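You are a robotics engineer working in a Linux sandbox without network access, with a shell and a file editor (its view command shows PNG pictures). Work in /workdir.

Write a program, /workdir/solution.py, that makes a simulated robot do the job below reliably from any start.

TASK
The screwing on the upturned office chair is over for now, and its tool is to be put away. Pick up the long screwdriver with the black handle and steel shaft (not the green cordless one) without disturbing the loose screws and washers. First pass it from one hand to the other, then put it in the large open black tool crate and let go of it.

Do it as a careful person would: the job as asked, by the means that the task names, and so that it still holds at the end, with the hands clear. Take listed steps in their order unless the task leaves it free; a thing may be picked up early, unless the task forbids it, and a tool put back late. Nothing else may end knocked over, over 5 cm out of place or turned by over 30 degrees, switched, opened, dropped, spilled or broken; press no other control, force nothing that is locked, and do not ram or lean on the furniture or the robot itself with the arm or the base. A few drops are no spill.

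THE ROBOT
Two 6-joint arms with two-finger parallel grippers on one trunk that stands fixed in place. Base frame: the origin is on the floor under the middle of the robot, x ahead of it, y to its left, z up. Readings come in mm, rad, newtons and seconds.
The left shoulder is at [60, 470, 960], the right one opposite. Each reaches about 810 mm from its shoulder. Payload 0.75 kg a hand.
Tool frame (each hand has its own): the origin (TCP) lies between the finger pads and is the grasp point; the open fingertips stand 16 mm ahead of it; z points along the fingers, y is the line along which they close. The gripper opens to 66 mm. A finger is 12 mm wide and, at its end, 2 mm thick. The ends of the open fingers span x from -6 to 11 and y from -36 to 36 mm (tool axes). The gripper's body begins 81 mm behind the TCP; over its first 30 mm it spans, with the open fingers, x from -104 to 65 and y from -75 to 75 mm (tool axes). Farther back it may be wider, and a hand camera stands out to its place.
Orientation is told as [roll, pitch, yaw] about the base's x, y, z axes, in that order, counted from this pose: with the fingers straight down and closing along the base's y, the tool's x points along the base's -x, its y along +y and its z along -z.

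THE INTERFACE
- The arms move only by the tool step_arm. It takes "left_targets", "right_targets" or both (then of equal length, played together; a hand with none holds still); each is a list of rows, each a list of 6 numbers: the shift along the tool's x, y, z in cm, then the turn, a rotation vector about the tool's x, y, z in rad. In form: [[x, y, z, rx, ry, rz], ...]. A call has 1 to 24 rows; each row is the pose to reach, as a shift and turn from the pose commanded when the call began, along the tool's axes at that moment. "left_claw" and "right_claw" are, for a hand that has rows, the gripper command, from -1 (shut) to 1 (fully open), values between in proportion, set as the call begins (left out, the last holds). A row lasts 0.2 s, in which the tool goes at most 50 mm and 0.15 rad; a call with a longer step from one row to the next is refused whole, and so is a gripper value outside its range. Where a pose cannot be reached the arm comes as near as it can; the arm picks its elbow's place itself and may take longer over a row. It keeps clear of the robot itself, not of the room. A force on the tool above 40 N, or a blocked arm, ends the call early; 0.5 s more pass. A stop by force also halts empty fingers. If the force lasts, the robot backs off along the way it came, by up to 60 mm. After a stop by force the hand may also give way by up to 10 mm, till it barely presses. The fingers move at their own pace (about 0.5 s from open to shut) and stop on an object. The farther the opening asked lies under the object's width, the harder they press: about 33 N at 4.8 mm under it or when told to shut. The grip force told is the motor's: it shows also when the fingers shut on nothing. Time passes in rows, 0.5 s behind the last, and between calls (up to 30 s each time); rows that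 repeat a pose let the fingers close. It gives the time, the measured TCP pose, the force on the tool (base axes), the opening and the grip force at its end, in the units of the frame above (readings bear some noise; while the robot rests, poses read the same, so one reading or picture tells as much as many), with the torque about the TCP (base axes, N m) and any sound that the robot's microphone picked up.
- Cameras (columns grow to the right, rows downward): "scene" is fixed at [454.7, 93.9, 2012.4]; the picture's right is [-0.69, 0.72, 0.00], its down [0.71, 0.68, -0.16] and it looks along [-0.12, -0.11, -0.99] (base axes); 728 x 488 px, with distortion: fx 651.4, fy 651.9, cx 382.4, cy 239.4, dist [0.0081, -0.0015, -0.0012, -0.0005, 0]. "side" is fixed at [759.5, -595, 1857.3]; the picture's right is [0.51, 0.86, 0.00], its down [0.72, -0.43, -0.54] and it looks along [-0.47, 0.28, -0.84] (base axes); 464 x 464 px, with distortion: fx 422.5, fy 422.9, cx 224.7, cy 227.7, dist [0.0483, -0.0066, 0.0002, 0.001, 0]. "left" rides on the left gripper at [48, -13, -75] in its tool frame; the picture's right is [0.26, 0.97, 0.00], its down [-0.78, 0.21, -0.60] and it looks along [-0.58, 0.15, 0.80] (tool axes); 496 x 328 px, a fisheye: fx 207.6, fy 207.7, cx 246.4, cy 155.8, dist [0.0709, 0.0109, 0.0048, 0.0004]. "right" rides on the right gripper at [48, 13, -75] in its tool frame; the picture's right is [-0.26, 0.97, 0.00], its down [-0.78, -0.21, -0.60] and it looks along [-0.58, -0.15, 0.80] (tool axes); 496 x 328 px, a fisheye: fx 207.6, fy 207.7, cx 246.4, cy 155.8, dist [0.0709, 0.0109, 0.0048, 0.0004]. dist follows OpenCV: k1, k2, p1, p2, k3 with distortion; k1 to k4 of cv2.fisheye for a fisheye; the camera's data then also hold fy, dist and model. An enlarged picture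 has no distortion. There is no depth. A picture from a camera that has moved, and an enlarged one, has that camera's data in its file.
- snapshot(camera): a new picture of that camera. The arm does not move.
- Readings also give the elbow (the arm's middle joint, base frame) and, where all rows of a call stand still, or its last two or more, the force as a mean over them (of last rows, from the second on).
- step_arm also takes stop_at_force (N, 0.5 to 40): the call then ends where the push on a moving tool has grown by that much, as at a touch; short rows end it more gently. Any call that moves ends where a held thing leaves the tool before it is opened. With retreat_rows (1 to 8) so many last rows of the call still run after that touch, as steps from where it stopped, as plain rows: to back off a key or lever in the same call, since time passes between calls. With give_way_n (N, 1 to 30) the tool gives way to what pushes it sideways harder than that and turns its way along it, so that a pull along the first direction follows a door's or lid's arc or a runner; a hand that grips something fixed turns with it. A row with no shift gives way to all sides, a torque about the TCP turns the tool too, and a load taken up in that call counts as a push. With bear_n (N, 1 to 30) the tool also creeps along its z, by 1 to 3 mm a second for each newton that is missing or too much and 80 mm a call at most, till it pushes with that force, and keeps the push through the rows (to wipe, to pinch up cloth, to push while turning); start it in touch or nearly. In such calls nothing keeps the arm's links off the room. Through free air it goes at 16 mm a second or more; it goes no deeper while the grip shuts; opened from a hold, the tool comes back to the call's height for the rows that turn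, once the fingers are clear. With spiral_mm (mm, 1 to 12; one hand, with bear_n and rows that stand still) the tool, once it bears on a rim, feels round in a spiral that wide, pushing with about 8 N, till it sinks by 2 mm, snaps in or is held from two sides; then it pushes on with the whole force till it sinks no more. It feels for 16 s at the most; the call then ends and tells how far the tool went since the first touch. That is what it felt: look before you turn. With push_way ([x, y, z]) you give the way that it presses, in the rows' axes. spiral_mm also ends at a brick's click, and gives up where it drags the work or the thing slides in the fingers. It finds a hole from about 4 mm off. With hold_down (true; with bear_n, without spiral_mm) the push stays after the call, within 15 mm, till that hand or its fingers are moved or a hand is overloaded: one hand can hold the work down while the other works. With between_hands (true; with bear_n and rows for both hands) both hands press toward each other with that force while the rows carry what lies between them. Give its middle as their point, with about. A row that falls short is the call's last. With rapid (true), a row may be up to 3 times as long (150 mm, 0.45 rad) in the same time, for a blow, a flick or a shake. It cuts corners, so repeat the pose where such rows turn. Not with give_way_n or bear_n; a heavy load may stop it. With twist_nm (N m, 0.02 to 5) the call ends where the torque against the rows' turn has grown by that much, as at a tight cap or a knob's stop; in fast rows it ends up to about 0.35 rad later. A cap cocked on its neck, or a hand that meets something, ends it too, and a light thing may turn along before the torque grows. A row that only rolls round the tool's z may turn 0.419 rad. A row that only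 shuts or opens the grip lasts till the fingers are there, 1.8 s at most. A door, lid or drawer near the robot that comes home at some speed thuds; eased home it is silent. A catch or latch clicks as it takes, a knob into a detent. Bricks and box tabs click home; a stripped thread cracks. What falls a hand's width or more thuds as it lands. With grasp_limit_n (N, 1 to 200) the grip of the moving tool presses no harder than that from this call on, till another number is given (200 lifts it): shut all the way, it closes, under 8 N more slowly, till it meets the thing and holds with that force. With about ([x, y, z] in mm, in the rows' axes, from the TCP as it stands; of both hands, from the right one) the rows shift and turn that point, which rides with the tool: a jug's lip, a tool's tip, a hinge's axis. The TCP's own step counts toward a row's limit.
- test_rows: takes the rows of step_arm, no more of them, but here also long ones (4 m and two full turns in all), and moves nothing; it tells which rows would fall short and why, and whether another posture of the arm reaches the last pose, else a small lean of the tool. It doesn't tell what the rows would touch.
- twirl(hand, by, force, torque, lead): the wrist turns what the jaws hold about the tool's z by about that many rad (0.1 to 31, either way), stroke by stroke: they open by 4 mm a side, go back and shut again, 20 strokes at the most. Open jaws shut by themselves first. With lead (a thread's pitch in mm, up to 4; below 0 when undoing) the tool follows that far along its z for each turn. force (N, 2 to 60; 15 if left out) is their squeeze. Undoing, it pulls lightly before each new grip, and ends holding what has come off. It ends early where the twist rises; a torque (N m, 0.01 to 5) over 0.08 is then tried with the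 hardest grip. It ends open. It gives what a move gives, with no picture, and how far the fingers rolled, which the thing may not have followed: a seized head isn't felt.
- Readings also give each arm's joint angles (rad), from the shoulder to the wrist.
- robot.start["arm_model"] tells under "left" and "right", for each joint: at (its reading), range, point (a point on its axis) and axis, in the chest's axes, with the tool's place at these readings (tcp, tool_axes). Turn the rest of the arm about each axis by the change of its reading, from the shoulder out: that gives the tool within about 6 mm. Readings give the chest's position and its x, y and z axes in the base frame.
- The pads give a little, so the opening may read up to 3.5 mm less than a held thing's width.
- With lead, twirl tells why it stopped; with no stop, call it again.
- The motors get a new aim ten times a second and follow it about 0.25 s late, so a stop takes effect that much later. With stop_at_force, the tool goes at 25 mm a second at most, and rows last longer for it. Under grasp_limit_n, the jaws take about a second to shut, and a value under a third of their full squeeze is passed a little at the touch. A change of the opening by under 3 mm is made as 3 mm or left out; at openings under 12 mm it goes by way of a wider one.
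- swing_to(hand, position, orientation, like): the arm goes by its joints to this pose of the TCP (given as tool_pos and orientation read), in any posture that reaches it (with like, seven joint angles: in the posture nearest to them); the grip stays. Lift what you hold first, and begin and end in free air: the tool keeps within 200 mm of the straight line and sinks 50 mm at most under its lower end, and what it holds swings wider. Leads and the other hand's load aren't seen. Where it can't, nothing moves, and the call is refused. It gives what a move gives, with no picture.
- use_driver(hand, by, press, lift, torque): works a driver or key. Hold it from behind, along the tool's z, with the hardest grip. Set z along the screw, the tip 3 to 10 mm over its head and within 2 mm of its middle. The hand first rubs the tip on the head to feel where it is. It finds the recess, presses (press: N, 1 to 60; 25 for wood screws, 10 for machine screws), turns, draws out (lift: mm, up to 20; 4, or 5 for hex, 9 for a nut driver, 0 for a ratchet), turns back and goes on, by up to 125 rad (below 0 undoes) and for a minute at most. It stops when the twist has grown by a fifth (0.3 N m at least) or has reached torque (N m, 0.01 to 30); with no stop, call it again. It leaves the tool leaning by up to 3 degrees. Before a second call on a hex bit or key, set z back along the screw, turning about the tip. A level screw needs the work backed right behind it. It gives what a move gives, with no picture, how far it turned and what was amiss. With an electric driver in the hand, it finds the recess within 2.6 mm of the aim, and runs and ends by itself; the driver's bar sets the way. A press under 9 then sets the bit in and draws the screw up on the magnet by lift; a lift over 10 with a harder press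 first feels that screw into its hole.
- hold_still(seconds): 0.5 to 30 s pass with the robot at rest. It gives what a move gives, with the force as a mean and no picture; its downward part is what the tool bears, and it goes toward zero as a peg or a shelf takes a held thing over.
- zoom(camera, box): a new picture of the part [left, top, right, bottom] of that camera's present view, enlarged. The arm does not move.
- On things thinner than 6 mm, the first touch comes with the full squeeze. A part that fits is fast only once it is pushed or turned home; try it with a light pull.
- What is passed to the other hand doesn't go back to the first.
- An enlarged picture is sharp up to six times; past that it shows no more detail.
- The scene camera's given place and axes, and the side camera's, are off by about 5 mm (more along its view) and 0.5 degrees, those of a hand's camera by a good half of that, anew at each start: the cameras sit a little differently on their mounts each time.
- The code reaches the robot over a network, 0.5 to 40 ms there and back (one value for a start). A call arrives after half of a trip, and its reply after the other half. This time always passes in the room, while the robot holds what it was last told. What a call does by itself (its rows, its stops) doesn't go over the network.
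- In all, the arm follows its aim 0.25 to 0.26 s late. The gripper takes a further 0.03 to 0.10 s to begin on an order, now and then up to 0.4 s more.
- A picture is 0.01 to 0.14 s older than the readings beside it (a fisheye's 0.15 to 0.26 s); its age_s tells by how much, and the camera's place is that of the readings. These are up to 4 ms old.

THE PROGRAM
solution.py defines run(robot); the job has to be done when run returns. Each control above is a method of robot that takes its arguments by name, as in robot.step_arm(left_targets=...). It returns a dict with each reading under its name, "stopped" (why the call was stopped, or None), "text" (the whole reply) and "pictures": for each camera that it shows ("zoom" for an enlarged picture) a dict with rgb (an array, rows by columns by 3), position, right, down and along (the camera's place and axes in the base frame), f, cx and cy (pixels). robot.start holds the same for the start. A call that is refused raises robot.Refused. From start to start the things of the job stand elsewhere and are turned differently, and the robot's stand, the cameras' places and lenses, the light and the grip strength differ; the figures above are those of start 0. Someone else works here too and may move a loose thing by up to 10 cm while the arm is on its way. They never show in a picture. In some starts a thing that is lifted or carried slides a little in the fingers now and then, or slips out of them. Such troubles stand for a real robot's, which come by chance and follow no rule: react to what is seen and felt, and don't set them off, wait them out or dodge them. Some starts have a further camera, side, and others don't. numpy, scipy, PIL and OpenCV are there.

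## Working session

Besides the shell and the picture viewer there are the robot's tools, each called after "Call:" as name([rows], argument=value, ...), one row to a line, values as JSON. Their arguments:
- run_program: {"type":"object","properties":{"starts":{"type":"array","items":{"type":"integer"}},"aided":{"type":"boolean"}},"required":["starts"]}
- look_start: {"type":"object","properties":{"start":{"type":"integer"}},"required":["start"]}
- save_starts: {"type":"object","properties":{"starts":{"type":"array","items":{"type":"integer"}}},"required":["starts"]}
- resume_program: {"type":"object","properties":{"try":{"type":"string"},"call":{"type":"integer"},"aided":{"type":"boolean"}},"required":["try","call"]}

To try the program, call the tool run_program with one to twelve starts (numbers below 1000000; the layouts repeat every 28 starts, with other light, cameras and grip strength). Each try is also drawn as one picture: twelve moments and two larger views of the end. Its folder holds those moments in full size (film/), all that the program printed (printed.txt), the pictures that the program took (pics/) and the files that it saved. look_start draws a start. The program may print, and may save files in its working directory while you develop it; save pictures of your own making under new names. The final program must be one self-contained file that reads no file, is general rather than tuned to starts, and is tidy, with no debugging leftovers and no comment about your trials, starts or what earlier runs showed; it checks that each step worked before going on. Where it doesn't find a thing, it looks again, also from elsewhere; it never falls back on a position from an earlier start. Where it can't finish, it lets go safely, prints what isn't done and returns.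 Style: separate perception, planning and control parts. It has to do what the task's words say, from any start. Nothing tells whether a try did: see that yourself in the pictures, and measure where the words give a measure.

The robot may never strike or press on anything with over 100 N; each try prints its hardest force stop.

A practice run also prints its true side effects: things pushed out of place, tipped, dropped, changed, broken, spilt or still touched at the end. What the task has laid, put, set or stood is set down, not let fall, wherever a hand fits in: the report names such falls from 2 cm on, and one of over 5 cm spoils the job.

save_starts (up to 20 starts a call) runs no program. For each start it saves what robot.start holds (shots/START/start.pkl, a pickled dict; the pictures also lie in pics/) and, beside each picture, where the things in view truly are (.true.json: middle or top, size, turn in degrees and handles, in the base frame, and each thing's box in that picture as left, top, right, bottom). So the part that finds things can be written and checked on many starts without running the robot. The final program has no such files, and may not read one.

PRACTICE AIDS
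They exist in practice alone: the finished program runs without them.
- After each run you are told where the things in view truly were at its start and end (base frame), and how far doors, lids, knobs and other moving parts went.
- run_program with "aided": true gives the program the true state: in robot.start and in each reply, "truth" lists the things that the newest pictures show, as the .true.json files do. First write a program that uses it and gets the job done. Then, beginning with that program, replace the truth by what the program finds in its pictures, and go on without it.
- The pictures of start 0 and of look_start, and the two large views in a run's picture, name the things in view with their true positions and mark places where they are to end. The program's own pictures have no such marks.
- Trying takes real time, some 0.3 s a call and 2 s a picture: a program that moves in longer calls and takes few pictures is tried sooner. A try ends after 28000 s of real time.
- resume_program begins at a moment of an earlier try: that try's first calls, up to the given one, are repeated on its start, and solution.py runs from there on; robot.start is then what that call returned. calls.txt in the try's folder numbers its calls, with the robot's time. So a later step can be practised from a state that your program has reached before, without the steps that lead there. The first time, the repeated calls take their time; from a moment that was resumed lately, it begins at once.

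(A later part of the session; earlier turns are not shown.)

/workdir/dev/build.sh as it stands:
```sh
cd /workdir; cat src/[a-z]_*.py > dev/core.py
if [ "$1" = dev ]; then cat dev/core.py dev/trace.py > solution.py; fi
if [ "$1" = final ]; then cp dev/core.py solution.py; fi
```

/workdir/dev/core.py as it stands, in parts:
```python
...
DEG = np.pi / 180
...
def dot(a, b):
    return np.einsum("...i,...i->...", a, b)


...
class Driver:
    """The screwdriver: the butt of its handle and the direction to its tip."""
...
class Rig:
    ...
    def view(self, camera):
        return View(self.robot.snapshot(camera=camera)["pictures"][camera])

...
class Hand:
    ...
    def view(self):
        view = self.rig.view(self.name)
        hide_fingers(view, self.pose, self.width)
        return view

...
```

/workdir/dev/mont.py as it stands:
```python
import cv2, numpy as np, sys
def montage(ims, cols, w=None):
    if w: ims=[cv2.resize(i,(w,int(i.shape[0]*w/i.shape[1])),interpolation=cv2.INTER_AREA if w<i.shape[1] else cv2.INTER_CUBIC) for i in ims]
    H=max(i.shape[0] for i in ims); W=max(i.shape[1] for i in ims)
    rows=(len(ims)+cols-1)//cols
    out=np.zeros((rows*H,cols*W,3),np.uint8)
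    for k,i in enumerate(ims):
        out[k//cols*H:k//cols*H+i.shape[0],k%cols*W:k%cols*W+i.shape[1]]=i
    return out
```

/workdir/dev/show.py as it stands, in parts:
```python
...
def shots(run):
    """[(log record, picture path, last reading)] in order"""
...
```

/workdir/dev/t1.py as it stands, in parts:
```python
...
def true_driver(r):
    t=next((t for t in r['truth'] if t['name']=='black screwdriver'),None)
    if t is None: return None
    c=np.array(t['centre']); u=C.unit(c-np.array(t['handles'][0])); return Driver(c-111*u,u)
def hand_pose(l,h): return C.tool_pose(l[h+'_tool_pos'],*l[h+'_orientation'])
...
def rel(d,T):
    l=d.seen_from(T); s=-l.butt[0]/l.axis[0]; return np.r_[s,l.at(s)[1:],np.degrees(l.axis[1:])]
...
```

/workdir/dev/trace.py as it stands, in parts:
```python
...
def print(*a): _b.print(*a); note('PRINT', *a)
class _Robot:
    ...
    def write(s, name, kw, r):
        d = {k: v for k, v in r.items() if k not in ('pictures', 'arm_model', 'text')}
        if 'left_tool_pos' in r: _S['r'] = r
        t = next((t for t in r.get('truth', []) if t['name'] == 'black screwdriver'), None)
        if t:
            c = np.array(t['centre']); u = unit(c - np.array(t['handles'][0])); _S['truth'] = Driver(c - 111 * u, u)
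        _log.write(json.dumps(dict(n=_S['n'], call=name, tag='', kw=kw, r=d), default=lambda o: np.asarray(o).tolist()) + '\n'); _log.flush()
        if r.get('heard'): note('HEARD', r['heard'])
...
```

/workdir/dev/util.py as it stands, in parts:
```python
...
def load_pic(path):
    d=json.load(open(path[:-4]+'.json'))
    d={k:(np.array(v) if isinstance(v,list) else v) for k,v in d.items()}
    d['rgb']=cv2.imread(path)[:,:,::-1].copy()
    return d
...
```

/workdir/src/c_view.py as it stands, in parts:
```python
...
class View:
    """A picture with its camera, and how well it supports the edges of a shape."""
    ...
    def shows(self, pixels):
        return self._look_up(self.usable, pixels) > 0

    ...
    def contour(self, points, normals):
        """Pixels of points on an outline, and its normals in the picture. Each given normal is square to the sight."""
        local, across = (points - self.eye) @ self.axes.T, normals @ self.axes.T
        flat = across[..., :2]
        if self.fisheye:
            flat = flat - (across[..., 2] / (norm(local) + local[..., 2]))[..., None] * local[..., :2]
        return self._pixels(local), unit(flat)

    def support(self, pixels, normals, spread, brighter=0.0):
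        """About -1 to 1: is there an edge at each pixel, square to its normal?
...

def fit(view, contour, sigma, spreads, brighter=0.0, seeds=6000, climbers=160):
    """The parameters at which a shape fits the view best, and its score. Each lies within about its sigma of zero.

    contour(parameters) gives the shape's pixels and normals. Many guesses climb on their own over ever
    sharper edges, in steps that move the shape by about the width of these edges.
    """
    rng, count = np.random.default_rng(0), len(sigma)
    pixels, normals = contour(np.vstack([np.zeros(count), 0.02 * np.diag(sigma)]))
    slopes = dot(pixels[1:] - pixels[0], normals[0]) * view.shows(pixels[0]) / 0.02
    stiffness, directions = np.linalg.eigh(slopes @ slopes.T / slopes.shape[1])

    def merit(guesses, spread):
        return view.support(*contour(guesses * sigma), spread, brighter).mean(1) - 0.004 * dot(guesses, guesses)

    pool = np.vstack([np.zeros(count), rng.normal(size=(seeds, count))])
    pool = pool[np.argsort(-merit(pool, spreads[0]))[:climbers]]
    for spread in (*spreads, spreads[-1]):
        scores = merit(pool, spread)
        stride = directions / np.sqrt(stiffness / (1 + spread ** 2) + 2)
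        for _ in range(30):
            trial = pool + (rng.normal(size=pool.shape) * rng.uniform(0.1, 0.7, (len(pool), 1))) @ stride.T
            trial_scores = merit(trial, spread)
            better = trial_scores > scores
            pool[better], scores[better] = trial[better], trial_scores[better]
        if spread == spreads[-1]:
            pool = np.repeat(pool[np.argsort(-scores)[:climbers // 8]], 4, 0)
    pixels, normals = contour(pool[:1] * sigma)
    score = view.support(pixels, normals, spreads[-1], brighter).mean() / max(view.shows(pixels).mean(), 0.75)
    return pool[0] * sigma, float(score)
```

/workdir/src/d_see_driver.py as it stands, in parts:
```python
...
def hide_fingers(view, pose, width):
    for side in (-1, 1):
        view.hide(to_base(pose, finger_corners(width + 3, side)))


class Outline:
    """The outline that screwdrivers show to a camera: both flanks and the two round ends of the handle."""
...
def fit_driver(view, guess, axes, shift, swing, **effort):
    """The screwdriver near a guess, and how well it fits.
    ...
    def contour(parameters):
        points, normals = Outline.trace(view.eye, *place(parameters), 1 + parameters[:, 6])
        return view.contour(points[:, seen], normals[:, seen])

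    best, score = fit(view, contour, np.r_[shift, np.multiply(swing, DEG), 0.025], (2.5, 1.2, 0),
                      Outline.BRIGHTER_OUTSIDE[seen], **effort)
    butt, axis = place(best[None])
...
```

Call:
run_program(starts=[0,9,14,21], aided=true)

```text
start 0: the program ran to its end; ended at 124 s after 61 calls; force stops 0; side effects: none; picture: runs/007_start0/film.png
truly, at the start (base frame, mm): black screwdriver middle [593.0, -320.0, 838.0], turned -147.0 degrees; open tool crate middle [319.0, 208.0, 800.0], turned 92.0 degrees; castor middle [547.0, -4.0, 1269.0], turned -90.0 degrees; wheels of the front left castor middle [547.0, -6.0, 1282.0], turned to -0.0 degrees (shut 0.0, open 360.0)
truly, at the end (base frame, mm): black screwdriver middle [321.0, 213.0, 769.0], turned 7.0 degrees; open tool crate middle [319.0, 208.0, 800.0], turned 92.0 degrees; scrap of clear wrapping film middle [516.0, -375.0, 830.0], its own corners [[496.0, -338.0, 825.0], [486.0, -406.0, 825.0], [535.0, -409.0, 825.0], [544.0, -351.0, 825.0]], 87% lying open; cross-head screw middle [463.0, 450.0, 758.0], turned -82.0 degrees; cross-head screw middle [468.0, 474.0, 758.0], turned -126.0 degrees; cross-head screw middle [474.0, 424.0, 758.0], turned 174.0 degrees; front right castor socket middle [496.0, -349.0, 1230.0], turned to 0.0 degrees (shut 0.0, open 360.0); red screw tray middle [480.0, 460.0, 762.0], turned -90.0 degrees; cross-head screw middle [501.0, 427.0, 758.0], turned -54.0 degrees; cross-head screw middle [565.0, -415.0, 815.0], turned -90.0 degrees; castor middle [496.0, -365.0, 1268.0], turned -90.0 degrees; wheels of the front right castor middle [496.0, -367.0, 1282.0], turned to 0.0 degrees (shut 0.0, open 360.0)
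truly, parts that move: wheels of the front left castor turns from 0 (shut) to 360 (open) degrees: -0 at the start, -0 to -0 on the way, 0 at the end; wheels of the front right castor turns from 0 (shut) to 360 (open) degrees: -0 at the start, -0 to -0 on the way, 0 at the end; front right plate thread slides from 0 (shut) to 0 (open) mm: -0 at the start, -0 to -0 on the way, -0 at the end; tilt tension knob turns from 0 (shut) to 1080 (open) degrees: 360 at the start, 360 to 360 on the way, 360 at the end; tilt housing turns from 0 (shut) to 14 (open) degrees: -0 at the start, -0 to -0 on the way, -0 at the end; front left plate thread slides from 0 (shut) to 0 (open) mm: -0 at the start, -0 to -0 on the way, -0 at the end; front right castor socket turns from 0 (shut) to 360 (open) degrees: 0 at the start, 0 to 0 on the way, 0 at the end; driver bit turns from 0 (shut) to 360 (open) degrees: 0 at the start, 0 to 0 on the way, 0 at the end
Done: the screwdriver was passed to the other hand and lies in the crate.

start 9: the program ran to its end; ended at 131 s after 70 calls; force stops 0; side effects: none; picture: runs/007_start9/film.png
truly, at the start (base frame, mm): black screwdriver middle [693.0, -270.0, 838.0], turned -147.0 degrees; open tool crate middle [372.0, 256.0, 800.0], turned 96.0 degrees; castor middle [647.0, 46.0, 1269.0], turned -90.0 degrees; wheels of the front left castor middle [647.0, 44.0, 1282.0], turned to -0.0 degrees (shut 0.0, open 360.0)
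truly, at the end (base frame, mm): black screwdriver middle [375.0, 293.0, 769.0], turned 13.0 degrees; open tool crate middle [377.0, 256.0, 800.0], turned 95.0 degrees; cross-head screw middle [563.0, 500.0, 758.0], turned -82.0 degrees; cross-head screw middle [573.0, 475.0, 758.0], turned 174.0 degrees; cross-head screw middle [568.0, 524.0, 758.0], turned -126.0 degrees; cross-head screw middle [563.0, 542.0, 758.0], turned -114.0 degrees; scrap of clear wrapping film middle [616.0, -325.0, 830.0], its own corners [[596.0, -288.0, 825.0], [586.0, -356.0, 825.0], [635.0, -359.0, 825.0], [644.0, -300.0, 825.0]], 87% lying open; red screw tray middle [580.0, 510.0, 762.0], turned -90.0 degrees; front right castor socket middle [596.0, -299.0, 1230.0], turned to 0.0 degrees (shut 0.0, open 360.0); cross-head screw middle [592.0, 519.0, 758.0], turned 140.0 degrees; cross-head screw middle [601.0, 477.0, 758.0], turned -54.0 degrees; castor middle [596.0, -315.0, 1268.0], turned -90.0 degrees; washer middle [568.0, 630.0, 755.0], turned -90.0 degrees; wheels of the front right castor middle [596.0, -317.0, 1282.0], turned to -0.0 degrees (shut 0.0, open 360.0); cross-head screw middle [665.0, -365.0, 815.0], turned -90.0 degrees; washer middle [563.0, 656.0, 755.0], turned -90.0 degrees
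truly, parts that move: wheels of the front left castor turns from 0 (shut) to 360 (open) degrees: -0 at the start, -0 to -0 on the way, -0 at the end; wheels of the front right castor turns from 0 (shut) to 360 (open) degrees: -0 at the start, -0 to -0 on the way, -0 at the end; left bench drawer slides from 0 (shut) to 330 (open) mm: 0 at the start, 0 to 0 on the way, 0 at the end; front right castor socket turns from 0 (shut) to 360 (open) degrees: 0 at the start, 0 to 0 on the way, 0 at the end; front right plate thread slides from 0 (shut) to 0 (open) mm: -0 at the start, -0 to -0 on the way, -0 at the end; tilt tension knob turns from 0 (shut) to 1080 (open) degrees: 360 at the start, 360 to 360 on the way, 360 at the end; tilt housing turns from 0 (shut) to 14 (open) degrees: -0 at the start, -0 to -0 on the way, -0 at the end; front left plate thread slides from 0 (shut) to 0 (open) mm: -0 at the start, -0 to -0 on the way, -0 at the end
Done: the screwdriver was passed to the other hand and lies in the crate.

start 14: the program ran to its end; ended at 119 s after 61 calls; force stops 0; side effects: none; picture: runs/007_start14/film.png
truly, at the start (base frame, mm): black screwdriver middle [693.0, -320.0, 838.0], turned -147.0 degrees; open tool crate middle [321.0, 29.0, 800.0], turned -91.0 degrees; castor middle [647.0, -4.0, 1269.0], turned -90.0 degrees; wheels of the front left castor middle [647.0, -6.0, 1282.0], turned to -0.0 degrees (shut 0.0, open 360.0); right bench drawer middle [435.0, -71.0, 623.0], slid to 0.0 (shut 0.0, open 330.0)
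truly, at the end (base frame, mm): black screwdriver middle [304.0, 26.0, 767.0], turned -8.0 degrees; open tool crate middle [321.0, 29.0, 800.0], turned -91.0 degrees; cross-head screw middle [563.0, 450.0, 758.0], turned -82.0 degrees; cross-head screw middle [563.0, 492.0, 758.0], turned -114.0 degrees; cross-head screw middle [568.0, 474.0, 758.0], turned -126.0 degrees; cross-head screw middle [574.0, 424.0, 758.0], turned 174.0 degrees; scrap of clear wrapping film middle [616.0, -375.0, 830.0], its own corners [[596.0, -338.0, 825.0], [586.0, -407.0, 825.0], [635.0, -409.0, 825.0], [644.0, -351.0, 825.0]], 87% lying open; red screw tray middle [580.0, 460.0, 762.0], turned -90.0 degrees; cross-head screw middle [592.0, 468.0, 758.0], turned 140.0 degrees; cross-head screw middle [601.0, 427.0, 758.0], turned -54.0 degrees; castor middle [596.0, -365.0, 1268.0], turned -90.0 degrees; wheels of the front right castor middle [596.0, -367.0, 1282.0], turned to -0.0 degrees (shut 0.0, open 360.0); left bench drawer middle [435.0, 546.0, 623.0], slid to 0.0 (shut 0.0, open 330.0); blue washer tray middle [580.0, 620.0, 762.0], turned -90.0 degrees; cross-head screw middle [665.0, -415.0, 815.0], turned -90.0 degrees
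truly, parts that move: wheels of the front left castor turns from 0 (shut) to 360 (open) degrees: -0 at the start, -0 to -0 on the way, -0 at the end; right bench drawer slides from 0 (shut) to 330 (open) mm: 0 at the start, 0 to 0 on the way, 0 at the end; wheels of the front right castor turns from 0 (shut) to 360 (open) degrees: -0 at the start, -0 to -0 on the way, -0 at the end; left bench drawer slides from 0 (shut) to 330 (open) mm: 0 at the start, 0 to 0 on the way, 0 at the end; front right castor socket turns from 0 (shut) to 360 (open) degrees: 0 at the start, 0 to 0 on the way, 0 at the end; front right plate thread slides from 0 (shut) to 0 (open) mm: -0 at the start, -0 to -0 on the way, -0 at the end; tilt tension knob turns from 0 (shut) to 1080 (open) degrees: 360 at the start, 360 to 360 on the way, 360 at the end; tilt housing turns from 0 (shut) to 14 (open) degrees: -0 at the start, -0 to -0 on the way, -0 at the end
Done: the screwdriver was passed to the other hand and lies in the crate.

start 21: the program ran to its end; ended at 194 s after 108 calls; force stops 0; side effects: none; picture: runs/007_start21/film.png
truly, at the start (base frame, mm): black screwdriver middle [643.0, -320.0, 838.0], turned -147.0 degrees; open tool crate middle [360.0, 58.0, 800.0], turned 87.0 degrees; castor middle [597.0, -4.0, 1269.0], turned -90.0 degrees; wheels of the front left castor middle [597.0, -6.0, 1282.0], turned to -0.0 degrees (shut 0.0, open 360.0); cross-head screw middle [708.0, -10.0, 815.0], turned -90.0 degrees; long cross-head screw middle [656.0, -158.0, 829.0], turned -37.0 degrees; right bench drawer middle [385.0, -71.0, 623.0], slid to 0.0 (shut 0.0, open 330.0); cross-head screw middle [654.0, -181.0, 829.0], turned -62.0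 degrees; cross-head screw middle [665.0, -187.0, 829.0], turned -78.0 degrees
truly, at the end (base frame, mm): black screwdriver middle [357.0, 70.0, 769.0], turned -179.0 degrees; open tool crate middle [360.0, 58.0, 800.0], turned 87.0 degrees; cross-head screw middle [513.0, 450.0, 758.0], turned -82.0 degrees; scrap of clear wrapping film middle [566.0, -375.0, 830.0], its own corners [[546.0, -338.0, 825.0], [536.0, -407.0, 825.0], [585.0, -409.0, 825.0], [594.0, -351.0, 825.0]], 87% lying open; cross-head screw middle [513.0, 492.0, 758.0], turned -114.0 degrees; cross-head screw middle [518.0, 474.0, 758.0], turned -126.0 degrees; cross-head screw middle [524.0, 424.0, 758.0], turned 174.0 degrees; red screw tray middle [530.0, 460.0, 762.0], turned -90.0 degrees; cross-head screw middle [542.0, 468.0, 758.0], turned 140.0 degrees; cross-head screw middle [551.0, 427.0, 758.0], turned -54.0 degrees; washer middle [518.0, 579.0, 755.0], turned -90.0 degrees; washer middle [513.0, 606.0, 755.0], turned -90.0 degrees; castor middle [546.0, -365.0, 1268.0], turned -90.0 degrees; wheels of the front right castor middle [546.0, -367.0, 1282.0], turned to -0.0 degrees (shut 0.0, open 360.0); washer middle [508.0, 627.0, 755.0], turned -90.0 degrees; cross-head screw middle [615.0, -415.0, 815.0], turned -90.0 degrees
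truly, parts that move: wheels of the front left castor turns from 0 (shut) to 360 (open) degrees: -0 at the start, -0 to -0 on the way, -0 at the end; right bench drawer slides from 0 (shut) to 330 (open) mm: 0 at the start, 0 to 0 on the way, 0 at the end; wheels of the front right castor turns from 0 (shut) to 360 (open) degrees: -0 at the start, -0 to -0 on the way, -0 at the end; front right castor socket turns from 0 (shut) to 360 (open) degrees: 0 at the start, 0 to 0 on the way, 0 at the end; tilt tension knob turns from 0 (shut) to 1080 (open) degrees: 360 at the start, 360 to 360 on the way, 360 at the end; tilt housing turns from 0 (shut) to 14 (open) degrees: -0 at the start, -0 to -0 on the way, -0 at the end; front left plate thread slides from 0 (shut) to 0 (open) mm: -0 at the start, -0 to -0 on the way, -0 at the end; left front armrest thread slides from 0 (shut) to 0 (open) mm: -0 at the start, -0 to -0 on the way, -0 at the end
Setback: the screwdriver was stopped above the crate's floor.
Setback: the screwdriver was stopped above the crate's floor.
Done: the screwdriver was passed to the other hand and lies in the crate.
```

```bash
cd /workdir && cut -c1-170 runs/007_start9/trace.txt; sed -n '/done pass_over/,$p' runs/007_start21/trace.txt | grep -v '   fit\|Crate' | cut -c1-150
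```

```text
  1 right to [ 270. -710. 1025.] err [ 2.7 -1.1 -5.2] 1deg F [ 12. -12.   5.] w 66.0 
  2 right to [ 270. -440. 1010.] err [-2.8  0.9 -0.1] 2deg F [12.  1.  5.] w 66.0 
  3 left to [ 270.  440. 1010.] err [-0.1 -0.3 -2.4] 1deg F [11. -3.  5.] w 66.0 
  5    Chair 0.80 [ 873.4 -152.4] 1
  5    Crate 1.02 [374.5 253.9] 96
  5 ==== done survey time 9.8
  6    found 0.71 [ 671. -232.  841.] az -56 el -3 | 0.65 [ 666. -226.  846.] az -56 el -3 | 0.43 [ 582. -280.  839.] az 93 el -2
  7    fit 0.87 [ 672. -232.  840.] az -56 el -4  | moved 3 | true [ 665. -226.  840.] az -58 el -2
  7    plan_pick -1 [ 672. -232.  840.] az -56 el -2 s33 f1 roll -20 pitch 0 depth 11.1 open 49 cost 10
  7    plan_pick 1 [ 672. -232.  840.] az -56 el -2 s24 f1 roll -8 pitch -30 depth 10.9 open 64 cost 136
  8 right grip 66 -> 66.0 0.1 F [ 6. -0.  1.]
  8    plan_pick -1 [ 672. -232.  840.] az -56 el -2 s33 f1 roll -20 pitch 0 depth 11.1 open 49 cost 10
  9 right to [ 633. -231.  926.] err [ 2.3 -2.6  3.7] 1deg F [-29. -12.  -6.] w 66.0 
 10    fit 0.76 [ 664. -226.  837.] az -57 el 2 right s47 y-5.3 z97.6 yaw -0 pitch 4 | moved 15 | true [ 665. -226.  840.] az -58 el -2
 11 right grip 49 -> 49.0 0.1 F [-25.  -9.  -3.]
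 12 right to [ 632. -213.  891.] err [ 1.9 -0.4  5.5] 0deg F [6. 1. 6.] w 49.0 
 13    fit 0.78 [ 664. -222.  837.] az -57 el 2 right s38 y-1.9 z63.8 yaw 1 pitch 0 | moved 5 | true [ 665. -226.  840.] az -58 el -2
 14 right to [ 637. -206.  875.] err [-3.6 -1.1 -5.5] 1deg F [-20. -11.   1.] w 49.0 
 15    fit 0.75 [ 662. -220.  838.] az -57 el 2 right s34 y5.7 z36.3 yaw 0 pitch -0 | moved 2 | true [ 665. -226.  840.] az -58 el -2
 16 right to [ 636. -205.  876.] err [ 1.4  1.2 -0.7] 0deg F [-29. -14.  -3.] w 49.0 
 17    fit 0.75 [ 662. -220.  838.] az -57 el 2 right s32 y-1.5 z39.6 yaw 0 pitch 0 | moved 1 | true [ 665. -226.  840.] az -58 el -2
 18 right to [ 641. -202.  861.] err [ 0.3  0.5 -0.3] 0deg F [-27. -13.  -0.] w 49.0 
 19    fit 0.71 [ 661. -219.  839.] az -57 el 2 right s34 y-0.6 z24.1 yaw 0 pitch -0 | moved 2 | true [ 665. -226.  840.] az -58 el -2
 20 right to [ 644. -199.  848.] err [-0.7 -1.   0.7] 0deg F [-27. -14.   0.] w 49.0 
 21    fit 0.66 [ 661. -219.  840.] az -57 el 1 right s34 y1.3 z10.6 yaw -0 pitch -1 | moved 2 | true [ 665. -226.  840.] az -58 el -2
 22 right grip 0 -> 32.0 24.3 F [-16.  -8.   2.]
 23 right to [ 619. -212.  925.] err [ -1.5   1.6 -25.3] 2deg F [28. 14. -2.] w 31.5 
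 24 right to [ 619. -212.  925.] err [-2.7 -2.  -4.8] 1deg F [ -2.   0. -10.] w 31.5 
 24 ==== done pick_up time 45.6
 25 left grip 66 -> 66.0 0.0 F [ 4. -0.  0.]
 26    fit 0.80 [ 633. -234.  909.] az -56 el 1 right s33 y-1.5 z11.8 yaw 0 pitch -0 | moved 2 | true [ 637. -241.  911.] az -56 el -4
 27 right to [319. -11. 959.] err [ 2.7 -1.8 15.1] 3deg F [3. 2. 1.] w 31.5 
 28 right to [319. -11. 959.] err [-2.6  0.2  1.8] 1deg F [-6. -4.  3.] w 31.5 
 29    fit 0.64 [340.  -3. 957.] az 1 el 1 right s36 y-1.5 z8.3 yaw 1 pitch -1 | moved 4 | true [365. -13. 968.] az -3 el -1
 30 left to [320.  94. 992.] err [-0.7  1.6 -0.1] 1deg F [-10.   8.   1.] w 66.0 
 31    fit 0.55 [338. -18. 960.] az -7 el -0 left s43 y-9.2 z116.4 yaw -2 pitch -8 | moved 38 | true [366. -13. 967.] az -3 el 0
 32 left to [347.  43. 982.] err [0.6 0.6 1.4] 0deg F [-12.   9.   1.] w 66.0 
 33    fit 0.52 [344. -14. 959.] az -10 el -0 left s57 y3.3 z62.9 yaw -1 pitch -3 | moved 9 | true [366. -12. 967.] az -2 el 0
 34 left to [376.  16. 972.] err [-0.3 -1.8 -0. ] 0deg F [-14.  10.   1.] w 66.0 
 35    fit 0.60 [349. -28. 946.] az -13 el -3 left s79 y8.9 z54.4 yaw 1 pitch -4 | moved 31 | true [366. -12. 967.] az -2 el -1
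 36 left to [384.   0. 958.] err [-0.5 -0.9 -0.6] 0deg F [-15.  11.   2.] w 66.0 
 37    fit 0.57 [349. -28. 947.] az -13 el -2 left s86 y-1.3 z36.1 yaw -0 pitch 1 | moved 3 | true [366. -12. 967.] az -2 el -1
 38 left to [376. -30. 947.] err [0.  1.  0.2] 1deg F [-12.  11.   4.] w 66.0 
 39    fit 0.62 [361. -27. 950.] az -4 el 2 right s16 y-15.1 z-8.4 yaw 1 pitch 4 | moved 35 | true [366. -12. 967.] az -2 el -1
 40 left to [388. -25. 953.] err [  1.3  -1.8 -19.1] 2deg F [ 15. -12.  -6.] w 66.0 
 41 left to [388. -25. 953.] err [-0.7 -0.2  0.7] 0deg F [ 12. -11.  -7.] w 66.0 
 42    fit 0.60 [364. -32. 948.] az -3 el 3 right s13 y-19.2 z-13.5 yaw 2 pitch 4 | moved 7 | true [366. -12. 966.] az -2 el -1
 43 left to [391. -30. 951.] err [-1.7  2.3  6.1] 1deg F [-5.  7. -3.] w 66.0 
 44 left to [391. -30. 951.] err [ 0.6  0.2 10.9] 1deg F [-12.  12.   1.] w 66.0 
 45 left to [391. -30. 951.] err [-0.4 -0.5  1.6] 0deg F [-11.  12.   3.] w 66.0 
 46    fit 0.54 [363. -29. 949.] az -3 el 3 right s14 y-16.7 z-10.4 yaw 2 pitch 4 | moved 4 | true [366. -12. 966.] az -2 el -1
 47 left grip 0 -> 24.2 23.7 F [-9. 10.  3.]
 48 right grip 66 -> 66.0 0.0 F [-3. -4.  1.]
 49 right to [318. -86. 986.] err [-0.1  3.4 -7.1] 1deg F [11. 10. -4.] w 66.0 
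 50 right to [ 270. -440. 1010.] err [-0.2 -1.8 -0.5] 1deg F [ 5.  2. -6.] w 66.0 
 50 ==== done pass_over time 90.8
 51    fit 0.49 [365. -30. 948.] az -4 el 2 left s86 y2.1 z0.6 yaw 1 pitch -1 | moved 4 | true [367. -13. 965.] az -2 el -1
 53    Crate 0.73 [374.2 252.7] 96
 53    plan_laying [371.7 277.2 767.4] cost 3
 55 left to [372. 277. 930.] err [ 1.3 -0.4  0.6] 0deg F [15. -9. -0.] w 24.2 
 57    Crate 0.88 [373.7 252.6] 96
 58    fit 0.53 [374. 290. 922.] az -84 el 0 left s72 y2.4 z8.6 yaw 0 pitch 2 | moved 18 | true [363. 313. 942.] az -80 el 0
 59    wire 0.27 [10.8  1.2 -5.5] [-2.4 -4.1 -2.7]
 59    plan_laying [372.4 306.8 773.4] cost 3
 60 left to [372. 307. 893.] err [ 2.3 -2.  13.7] 2deg F [ 1. -2.  6.] w 24.2 
 61 left to [372. 307. 893.] err [-0.   1.6  0.3] 0deg F [-1. -1.  4.] w 24.2 
 62 left to [372. 307. 808.] err [ 0.2 -0.3 -0. ] 0deg F [ 3. -2.  5.] w 24.2 
 63 left to [372. 307. 753.] err [-0.4 -0.1 16.9] 0deg F [ 1. -0.  1.] w 24.2 stopped in row 16 (left hand): the force on the tool changed
 64 left grip 46 -> 46.0 0.1 F [ 1. -1.  0.]
 65 left to [372. 307. 903.] err [-2.9  2.4 -9.6] 1deg F [  0.  -0. -10.] w 46.2 
 66 left grip 66 -> 66.0 0.0 F [ 2. -2. -8.]
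 67    fit 0.75 [372. 358. 775.] az -83 el -7 left s90 y9.8 z124.6 yaw 4 pitch 1 | moved 40 | true [368. 344. 771.] az -82 el -3
 68 left to [370. 309. 930.] err [-0.9  0.8 -1.7] 0deg F [ -1.  -0. -10.] w 66.0 
 70 left to [ 270.  440. 1010.] err [ 0.9 -1.4  0.5] 0deg F [12. -2.  3.] w 66.0 
 70 ==== done lay_down time 131.4
 70 PRINT Done: the screwdriver was passed to the other hand and lies in the crate.
 51 ==== done pass_over time 97.3
 54    plan_laying [358.9  36.2 772.9] cost 3
 56 left to [359.  36. 930.] err [-1.5 -2.   0.4] 0deg F [-14.  18.  -1.] w 22.5 
 60    wire 0.29 [15.2  4.7 -3.2] [ 1.6 -0.7  0.9]
 60    plan_laying [353.3  51.9 767.3] cost 3
 61 left to [353.  52. 887.] err [-0.3 -0.9 -4.5] 1deg F [  6. -11.   2.] w 22.5 
 62 left to [353.  52. 802.] err [ 3.5 -1.1  8.8] 1deg F [ 3. -4.  4.] w 22.5 
 63 left to [353.  52. 747.] err [ 0.7  2.6 42. ] 1deg F [-6.  6.  0.] w 22.5 stopped in row 11 (left hand): the force on the tool changed
 64 left to [353.  52. 747.] err [ 1.   2.3 42. ] 1deg F [ 5. -8.  0.] w 22.5 stopped in row 3 (left hand): the force on the tool changed 
 65 left to [353.  52. 747.] err [ 1.5  1.6 42. ] 1deg F [-0.  0. -0.] w 22.5 stopped in row 4 (left hand): the force on the tool changed 
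 66 left to [353.  52. 747.] err [ 1.1  2.2 41.8] 0deg F [-7.  9.  0.] w 22.5 stopped in row 2 (left hand): the force on the tool changed 
 67 left to [353.  52. 747.] err [ 1.2  2.1 41.9] 0deg F [-5.  6. -1.] w 22.5 stopped in row 4 (left hand): the force on the tool changed 
 68 left to [353.  52. 897.] err [ -1.    3.2 -17.2] 2deg F [ 1.  1. -3.] w 22.5 
 68 PRINT Setback: the screwdriver was stopped above the crate's floor.
 71    plan_laying [359.1  35.  773.3] cost 3
 72 left to [352.  55. 930.] err [-1.1  0.3 -0.5] 0deg F [-1.  2. -3.] w 22.5 
 73 left to [359.  35. 930.] err [ 0.5  0.8 20.8] 2deg F [-12.  17.  -0.] w 22.5 
 74 left to [359.  35. 930.] err [ 0.1 -2.   1.6] 1deg F [-13.  18.   0.] w 22.5 
 78    wire 0.29 [22.2  6.6 -4.2] [ 0.5 -0.   1.3]
 78    plan_laying [353.1  54.7 769.8] cost 3
 79 left to [353.  55. 890.] err [ -2.2  -0.6 -16.1] 2deg F [ 12. -18.   0.] w 22.5 
 80 left to [353.  55. 890.] err [-0.4  0.1  0.1] 0deg F [ 13. -18.  -0.] w 22.5 
 81 left to [353.  55. 805.] err [ 4.5 -4.7 19.6] 2deg F [ 2. -4.  5.] w 22.5 
 82 left to [353.  55. 750.] err [ 2.2 -2.  67.1] 1deg F [-8.  9.  0.] w 22.5 stopped in row 6 (left hand): the force on the tool changed 
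 83 left to [353.  55. 750.] err [ 2.  -1.5 68.4] 1deg F [-4.  6.  0.] w 22.5 stopped in row 3 (left hand): the force on the tool changed 
 84 left to [353.  55. 750.] err [ 2.1 -1.6 68.4] 1deg F [-1.  1. -1.] w 22.5 stopped in row 3 (left hand): the force on the tool changed 
 85 left to [353.  55. 750.] err [ 2.2 -1.6 68.5] 1deg F [ 0.  1. -0.] w 22.5 stopped in row 2 (left hand): the force on the tool changed 
 86 left to [353.  55. 750.] err [ 2.2 -1.7 68.5] 1deg F [-1.  1. -0.] w 22.5 stopped in row 2 (left hand): the force on the tool changed 
 87 left to [353.  55. 900.] err [ -0.9   2.7 -17.4] 2deg F [-1.  1. -3.] w 22.5 
 87 PRINT Setback: the screwdriver was stopped above the crate's floor.
 90    plan_laying [360.2  34.5 773.5] cost 3
 91 left to [352.  57. 930.] err [-0.6 -0.3  0.6] 0deg F [-0.  0. -3.] w 22.5 
 92 left to [360.  34. 930.] err [ 2.1  0.8 20.7] 2deg F [-11.  18.   1.] w 22.5 
 93 left to [360.  34. 930.] err [0.2 0.4 0.3] 0deg F [-12.  18.   0.] w 22.5 
 97    wire 0.31 [15.4  7.4 -3.6] [ 0.2 -0.6  0.6]
 97    plan_laying [353.2  52.8 769.3] cost 3
 98 left to [353.  53. 889.] err [ -3.2  -2.1 -12.7] 1deg F [  9. -12.  -0.] w 22.5 
 99 left to [353.  53. 889.] err [-0.8 -0.7 -5.4] 1deg F [  9. -13.  -1.] w 22.5 
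100 left to [353.  53. 804.] err [ 4.1 -4.4 21.4] 2deg F [ 1. -1.  5.] w 22.5 
101 left to [353.  53. 749.] err [ 1.2 -0.4 27.8] 1deg F [-6.  8.  0.] w 22.5 stopped in row 20 (left hand): the force on the tool changed
102 left grip 46 -> 46.5 0.1 F [ 6. -8. -0.]
103 left to [353.  53. 899.] err [ -1.4   2.1 -14.4] 2deg F [-1.  1. -9.] w 46.5 
104 left grip 66 -> 66.0 0.1 F [ 4. -6.  2.]
106 left to [352.  55. 930.] err [-0.1  0.9 -0.4] 0deg F [-1.  1. -8.] w 66.0 
108 left to [ 270.  440. 1010.] err [-0.5 -0.7  0.8] 0deg F [10. -4.  2.] w 66.0 
108 ==== done lay_down time 194.1
108 PRINT Done: the screwdriver was passed to the other hand and lies in the crate.
```

```bash
cd /workdir && cat > dev/fits.py <<'EOF'
import sys,glob,cv2; sys.path.insert(0,'/workdir/dev')
from mont import montage
run,a,b=sys.argv[1],int(sys.argv[2]),int(sys.argv[3])
fs=[f for f in sorted(glob.glob(run+'/**/fit_*.jpg',recursive=True)) if a<=int(f.split('fit_')[1][:3])<=b]
cv2.imwrite('/workdir/dev/v.png',montage([cv2.imread(f) for f in fs],int(sys.argv[4]) if len(sys.argv)>4 else 4,int(sys.argv[5]) if len(sys.argv)>5 else 490))
EOF
python dev/fits.py runs/007_start9 29 67
```

```text
(no output)
```

View /workdir/dev/v.png

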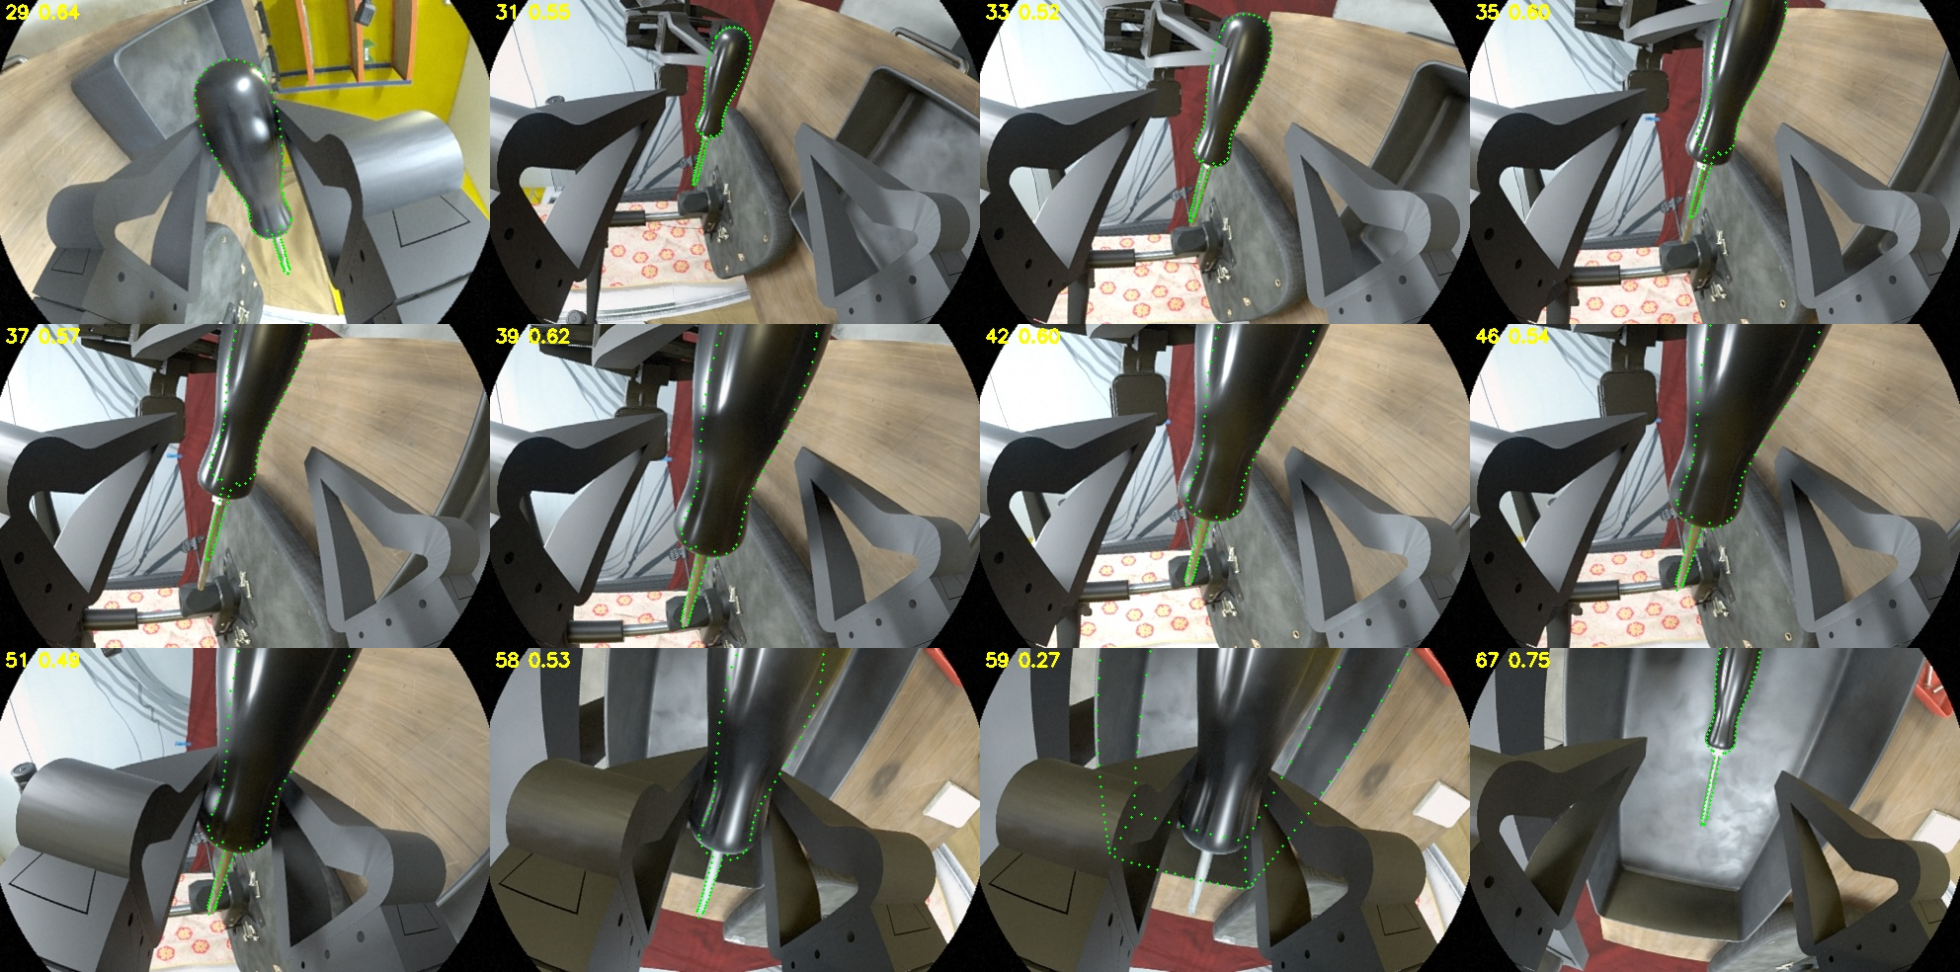

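```bash
cd /workdir && python - <<'EOF'
s=open('src/d_see_driver.py').read()
s=s.replace('''        return view.contour(points[:, seen], normals[:, seen])

    best, score = fit(view, contour, np.r_[shift, np.multiply(swing, DEG), 0.025], (2.5, 1.2, 0),
                      Outline.BRIGHTER_OUTSIDE[seen], **effort)''','''        points, normals = points[:, seen], normals[:, seen]
        return view.contour(np.hstack([points] + [(points + gap * normals)[:, flank] for gap in GAPS]), np.hstack([normals] + [normals[:, flank] for gap in GAPS]))

    flank = (np.r_[Outline.STATIONS < Driver.HANDLE, np.zeros(len(seen) - len(Outline.STATIONS), bool)])[seen]
    extra = flank.sum() * len(GAPS)
    best, score = fit(view, contour, np.r_[shift, np.multiply(swing, DEG), 0.025], (2.5, 1.2, 0),
                      np.r_[Outline.BRIGHTER_OUTSIDE[seen] * POL, np.zeros(extra)], np.r_[np.ones(seen.sum()), -NEG * np.ones(extra)], **effort)''')
s+='''GAPS=(); NEG=0.5; POL=1
'''
open('src/d_see_driver.py','w').write(s)
s=open('src/c_view.py').read()
s=s.replace("brighter=0.0, seeds=6000","brighter=0.0, weights=None, seeds=6000")
s=s.replace("        return view.support(*contour(guesses * sigma), spread, brighter).mean(1) - 0.004 * dot(guesses, guesses)","        w = np.ones(pixels.shape[1]) if weights is None else weights if spread == 0 else np.maximum(weights, 0)\n        return view.support(*contour(guesses * sigma), spread, brighter) @ w / (w > 0).sum() - 0.004 * dot(guesses, guesses)")
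s=s.replace("    score = view.support(pixels, normals, spreads[-1], brighter).mean() / max(view.shows(pixels).mean(), 0.75)","    w = np.ones(pixels.shape[1], bool) if weights is None else weights > 0\n    score = view.support(pixels, normals, spreads[-1], brighter)[0][w].mean() / max(view.shows(pixels)[0][w].mean(), 0.75)")
open('src/c_view.py','w').write(s)
EOF
cat > dev/t12.py <<'EOF'
from t1 import *
data=[]
for run in sorted(glob.glob('runs/00[67]_start*')):
    seq=[]
    for d,f,l in shots(run):
        if d['kw']['camera']=='left' and d['call']=='snapshot' and l['left_width']>60 and l['right_width']<40 and l['left_tool_pos'][1]<200:
            v=View(load_pic(f)); T=hand_pose(l,'left'); C.hide_fingers(v,T,l['left_width']); seq.append((v,T,true_driver(d['r'])))
    v,T,g=seq[0]; ref,sc=C.fit_driver(v,g,T[:3,:3],[15]*3,[6]*3); data.append((run,ref,seq))
for a in sys.argv[1:]:
    D=8; exec(a); print(a); E=[]
    for run,ref,seq in data:
        out=''
        for v,T,g in seq[1:]:
            e,sc=C.fit_driver(v,ref,T[:3,:3],[D]*3,[1+D/3]*3,seeds=2000,climbers=80); x=rel(e,T)-rel(ref,T); out+='%3.0f'%x[2]; E.append(x)
        print(out,end=' |')
    print('\n rms',np.sqrt((np.array(E)**2).mean(0)),flush=True)
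EOF
sh dev/build.sh; export OMP_NUM_THREADS=1
python dev/t12.py 'D=8' 'C.POL=0.3' 'C.POL=1;C.GAPS=(3,5.5);C.NEG=.4' 'C.POL=.3;C.GAPS=(3,5.5);C.NEG=.4' > /tmp/a.txt & python dev/t12.py 'D=3' 'D=3;C.POL=0.3' 'D=3;C.POL=1;C.GAPS=(4,);C.NEG=.6' 'D=8;C.POL=0;C.GAPS=()' > /tmp/b.txt; wait; cat /tmp/a.txt /tmp/b.txt
```

```text
D=8
 -2 -1  0 |  0  0  3 |  1 -0 -0 | -6 -5 -6 | -4 -6 -5 |  1 -1  0 |  5  4  4 | -0 -2  2 |  1 -1 -1 | -7  2 -7 |  2 -1 -0 | -5 21 -9 -6 -4 -5 |
 rms [4.4 2.8 5.  0.4 2.3]
C.POL=0.3
 -1 -0 -3 |  0  1  3 | -0 -0 -1 | -9 -8 -7 | -5 -4 -6 |  3 -1 -2 |  5  3  4 | -3 -2 -0 |  1 -1 -1 | -6  2 -4 |  1 -0 -1 | -6 15 -8 -9 -6 -5 |
 rms [3.8 2.7 4.8 0.3 2.5]
C.POL=1;C.GAPS=(3,5.5);C.NEG=.4
 -2 -3  1 |  1 -1  2 |  1 -0 -1 | -7 -8 -8 | -3 -7 -6 | -0 -3 -0 |  6  3  5 | -2 -2  1 |  0 -2 -1 | -6  1 -7 |  2 -2  1 | -4 -8 -8 -7 -5 -4 |
 rms [3.9 2.3 4.3 0.4 2.2]
C.POL=.3;C.GAPS=(3,5.5);C.NEG=.4
 -0 -0 -4 |  0 -1  1 |  1 -2 -1 | -9 -8 -8 | -7 -6 -6 |  3 -4 -1 |  5  3  5 | -3 -2 -2 |  1 -1  2 | -7  4 -4 |  3 -3 -0 | -5 -7 -8 -8 -7 -5 |
 rms [3.6 2.3 4.6 0.4 2.2]
D=3
  0 -0 -0 |  1  1  3 | -0 -3 -3 | -5 -5 -4 | -2 -3 -5 |  0 -3 -1 |  4  3  4 | -1 -1  0 |  1 -1 -1 | -4  1 -2 |  2 -1  0 | -4  3 -7 -6 -5 -5 |
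 rms [3.5 2.5 3.2 0.5 1.6]
D=3;C.POL=0.3
 -1  0 -3 |  0  1  3 | -1 -1 -3 | -6 -6 -4 | -2 -5 -4 | -1 -3 -1 |  4  4  4 | -1 -1 -1 |  0 -1 -1 | -0  1  0 |  1 -1 -1 | -4 -7 -7 -7 -6 -4 |
 rms [3.2 2.3 3.5 0.3 1.5]
D=3;C.POL=1;C.GAPS=(4,);C.NEG=.6
 -0 -2  0 |  2  1  2 | -0 -1 -3 | -6 -4 -4 | -2 -4 -5 |  2 -3 -1 |  2  2  5 | -2 -2 -1 |  1 -1 -1 |  1  2 -1 |  1 -2 -0 | -4 -6 -8 -7 -4 -5 |
 rms [3.5 2.4 3.2 0.4 1.5]
D=8;C.POL=0;C.GAPS=()
 -1 -1 -3 | -2  1 -0 |  1  2  1 |-10 -8 -9 | -8 -6 -5 | -1 -2 -1 |  4  4  6 | -3 -2 -2 |  1 -1 -1 | -6  4  0 |  1 -1 -1 | -4-11 -8 -8 -7 -6 |
 rms [3.7 2.3 4.7 0.4 2.4]
```

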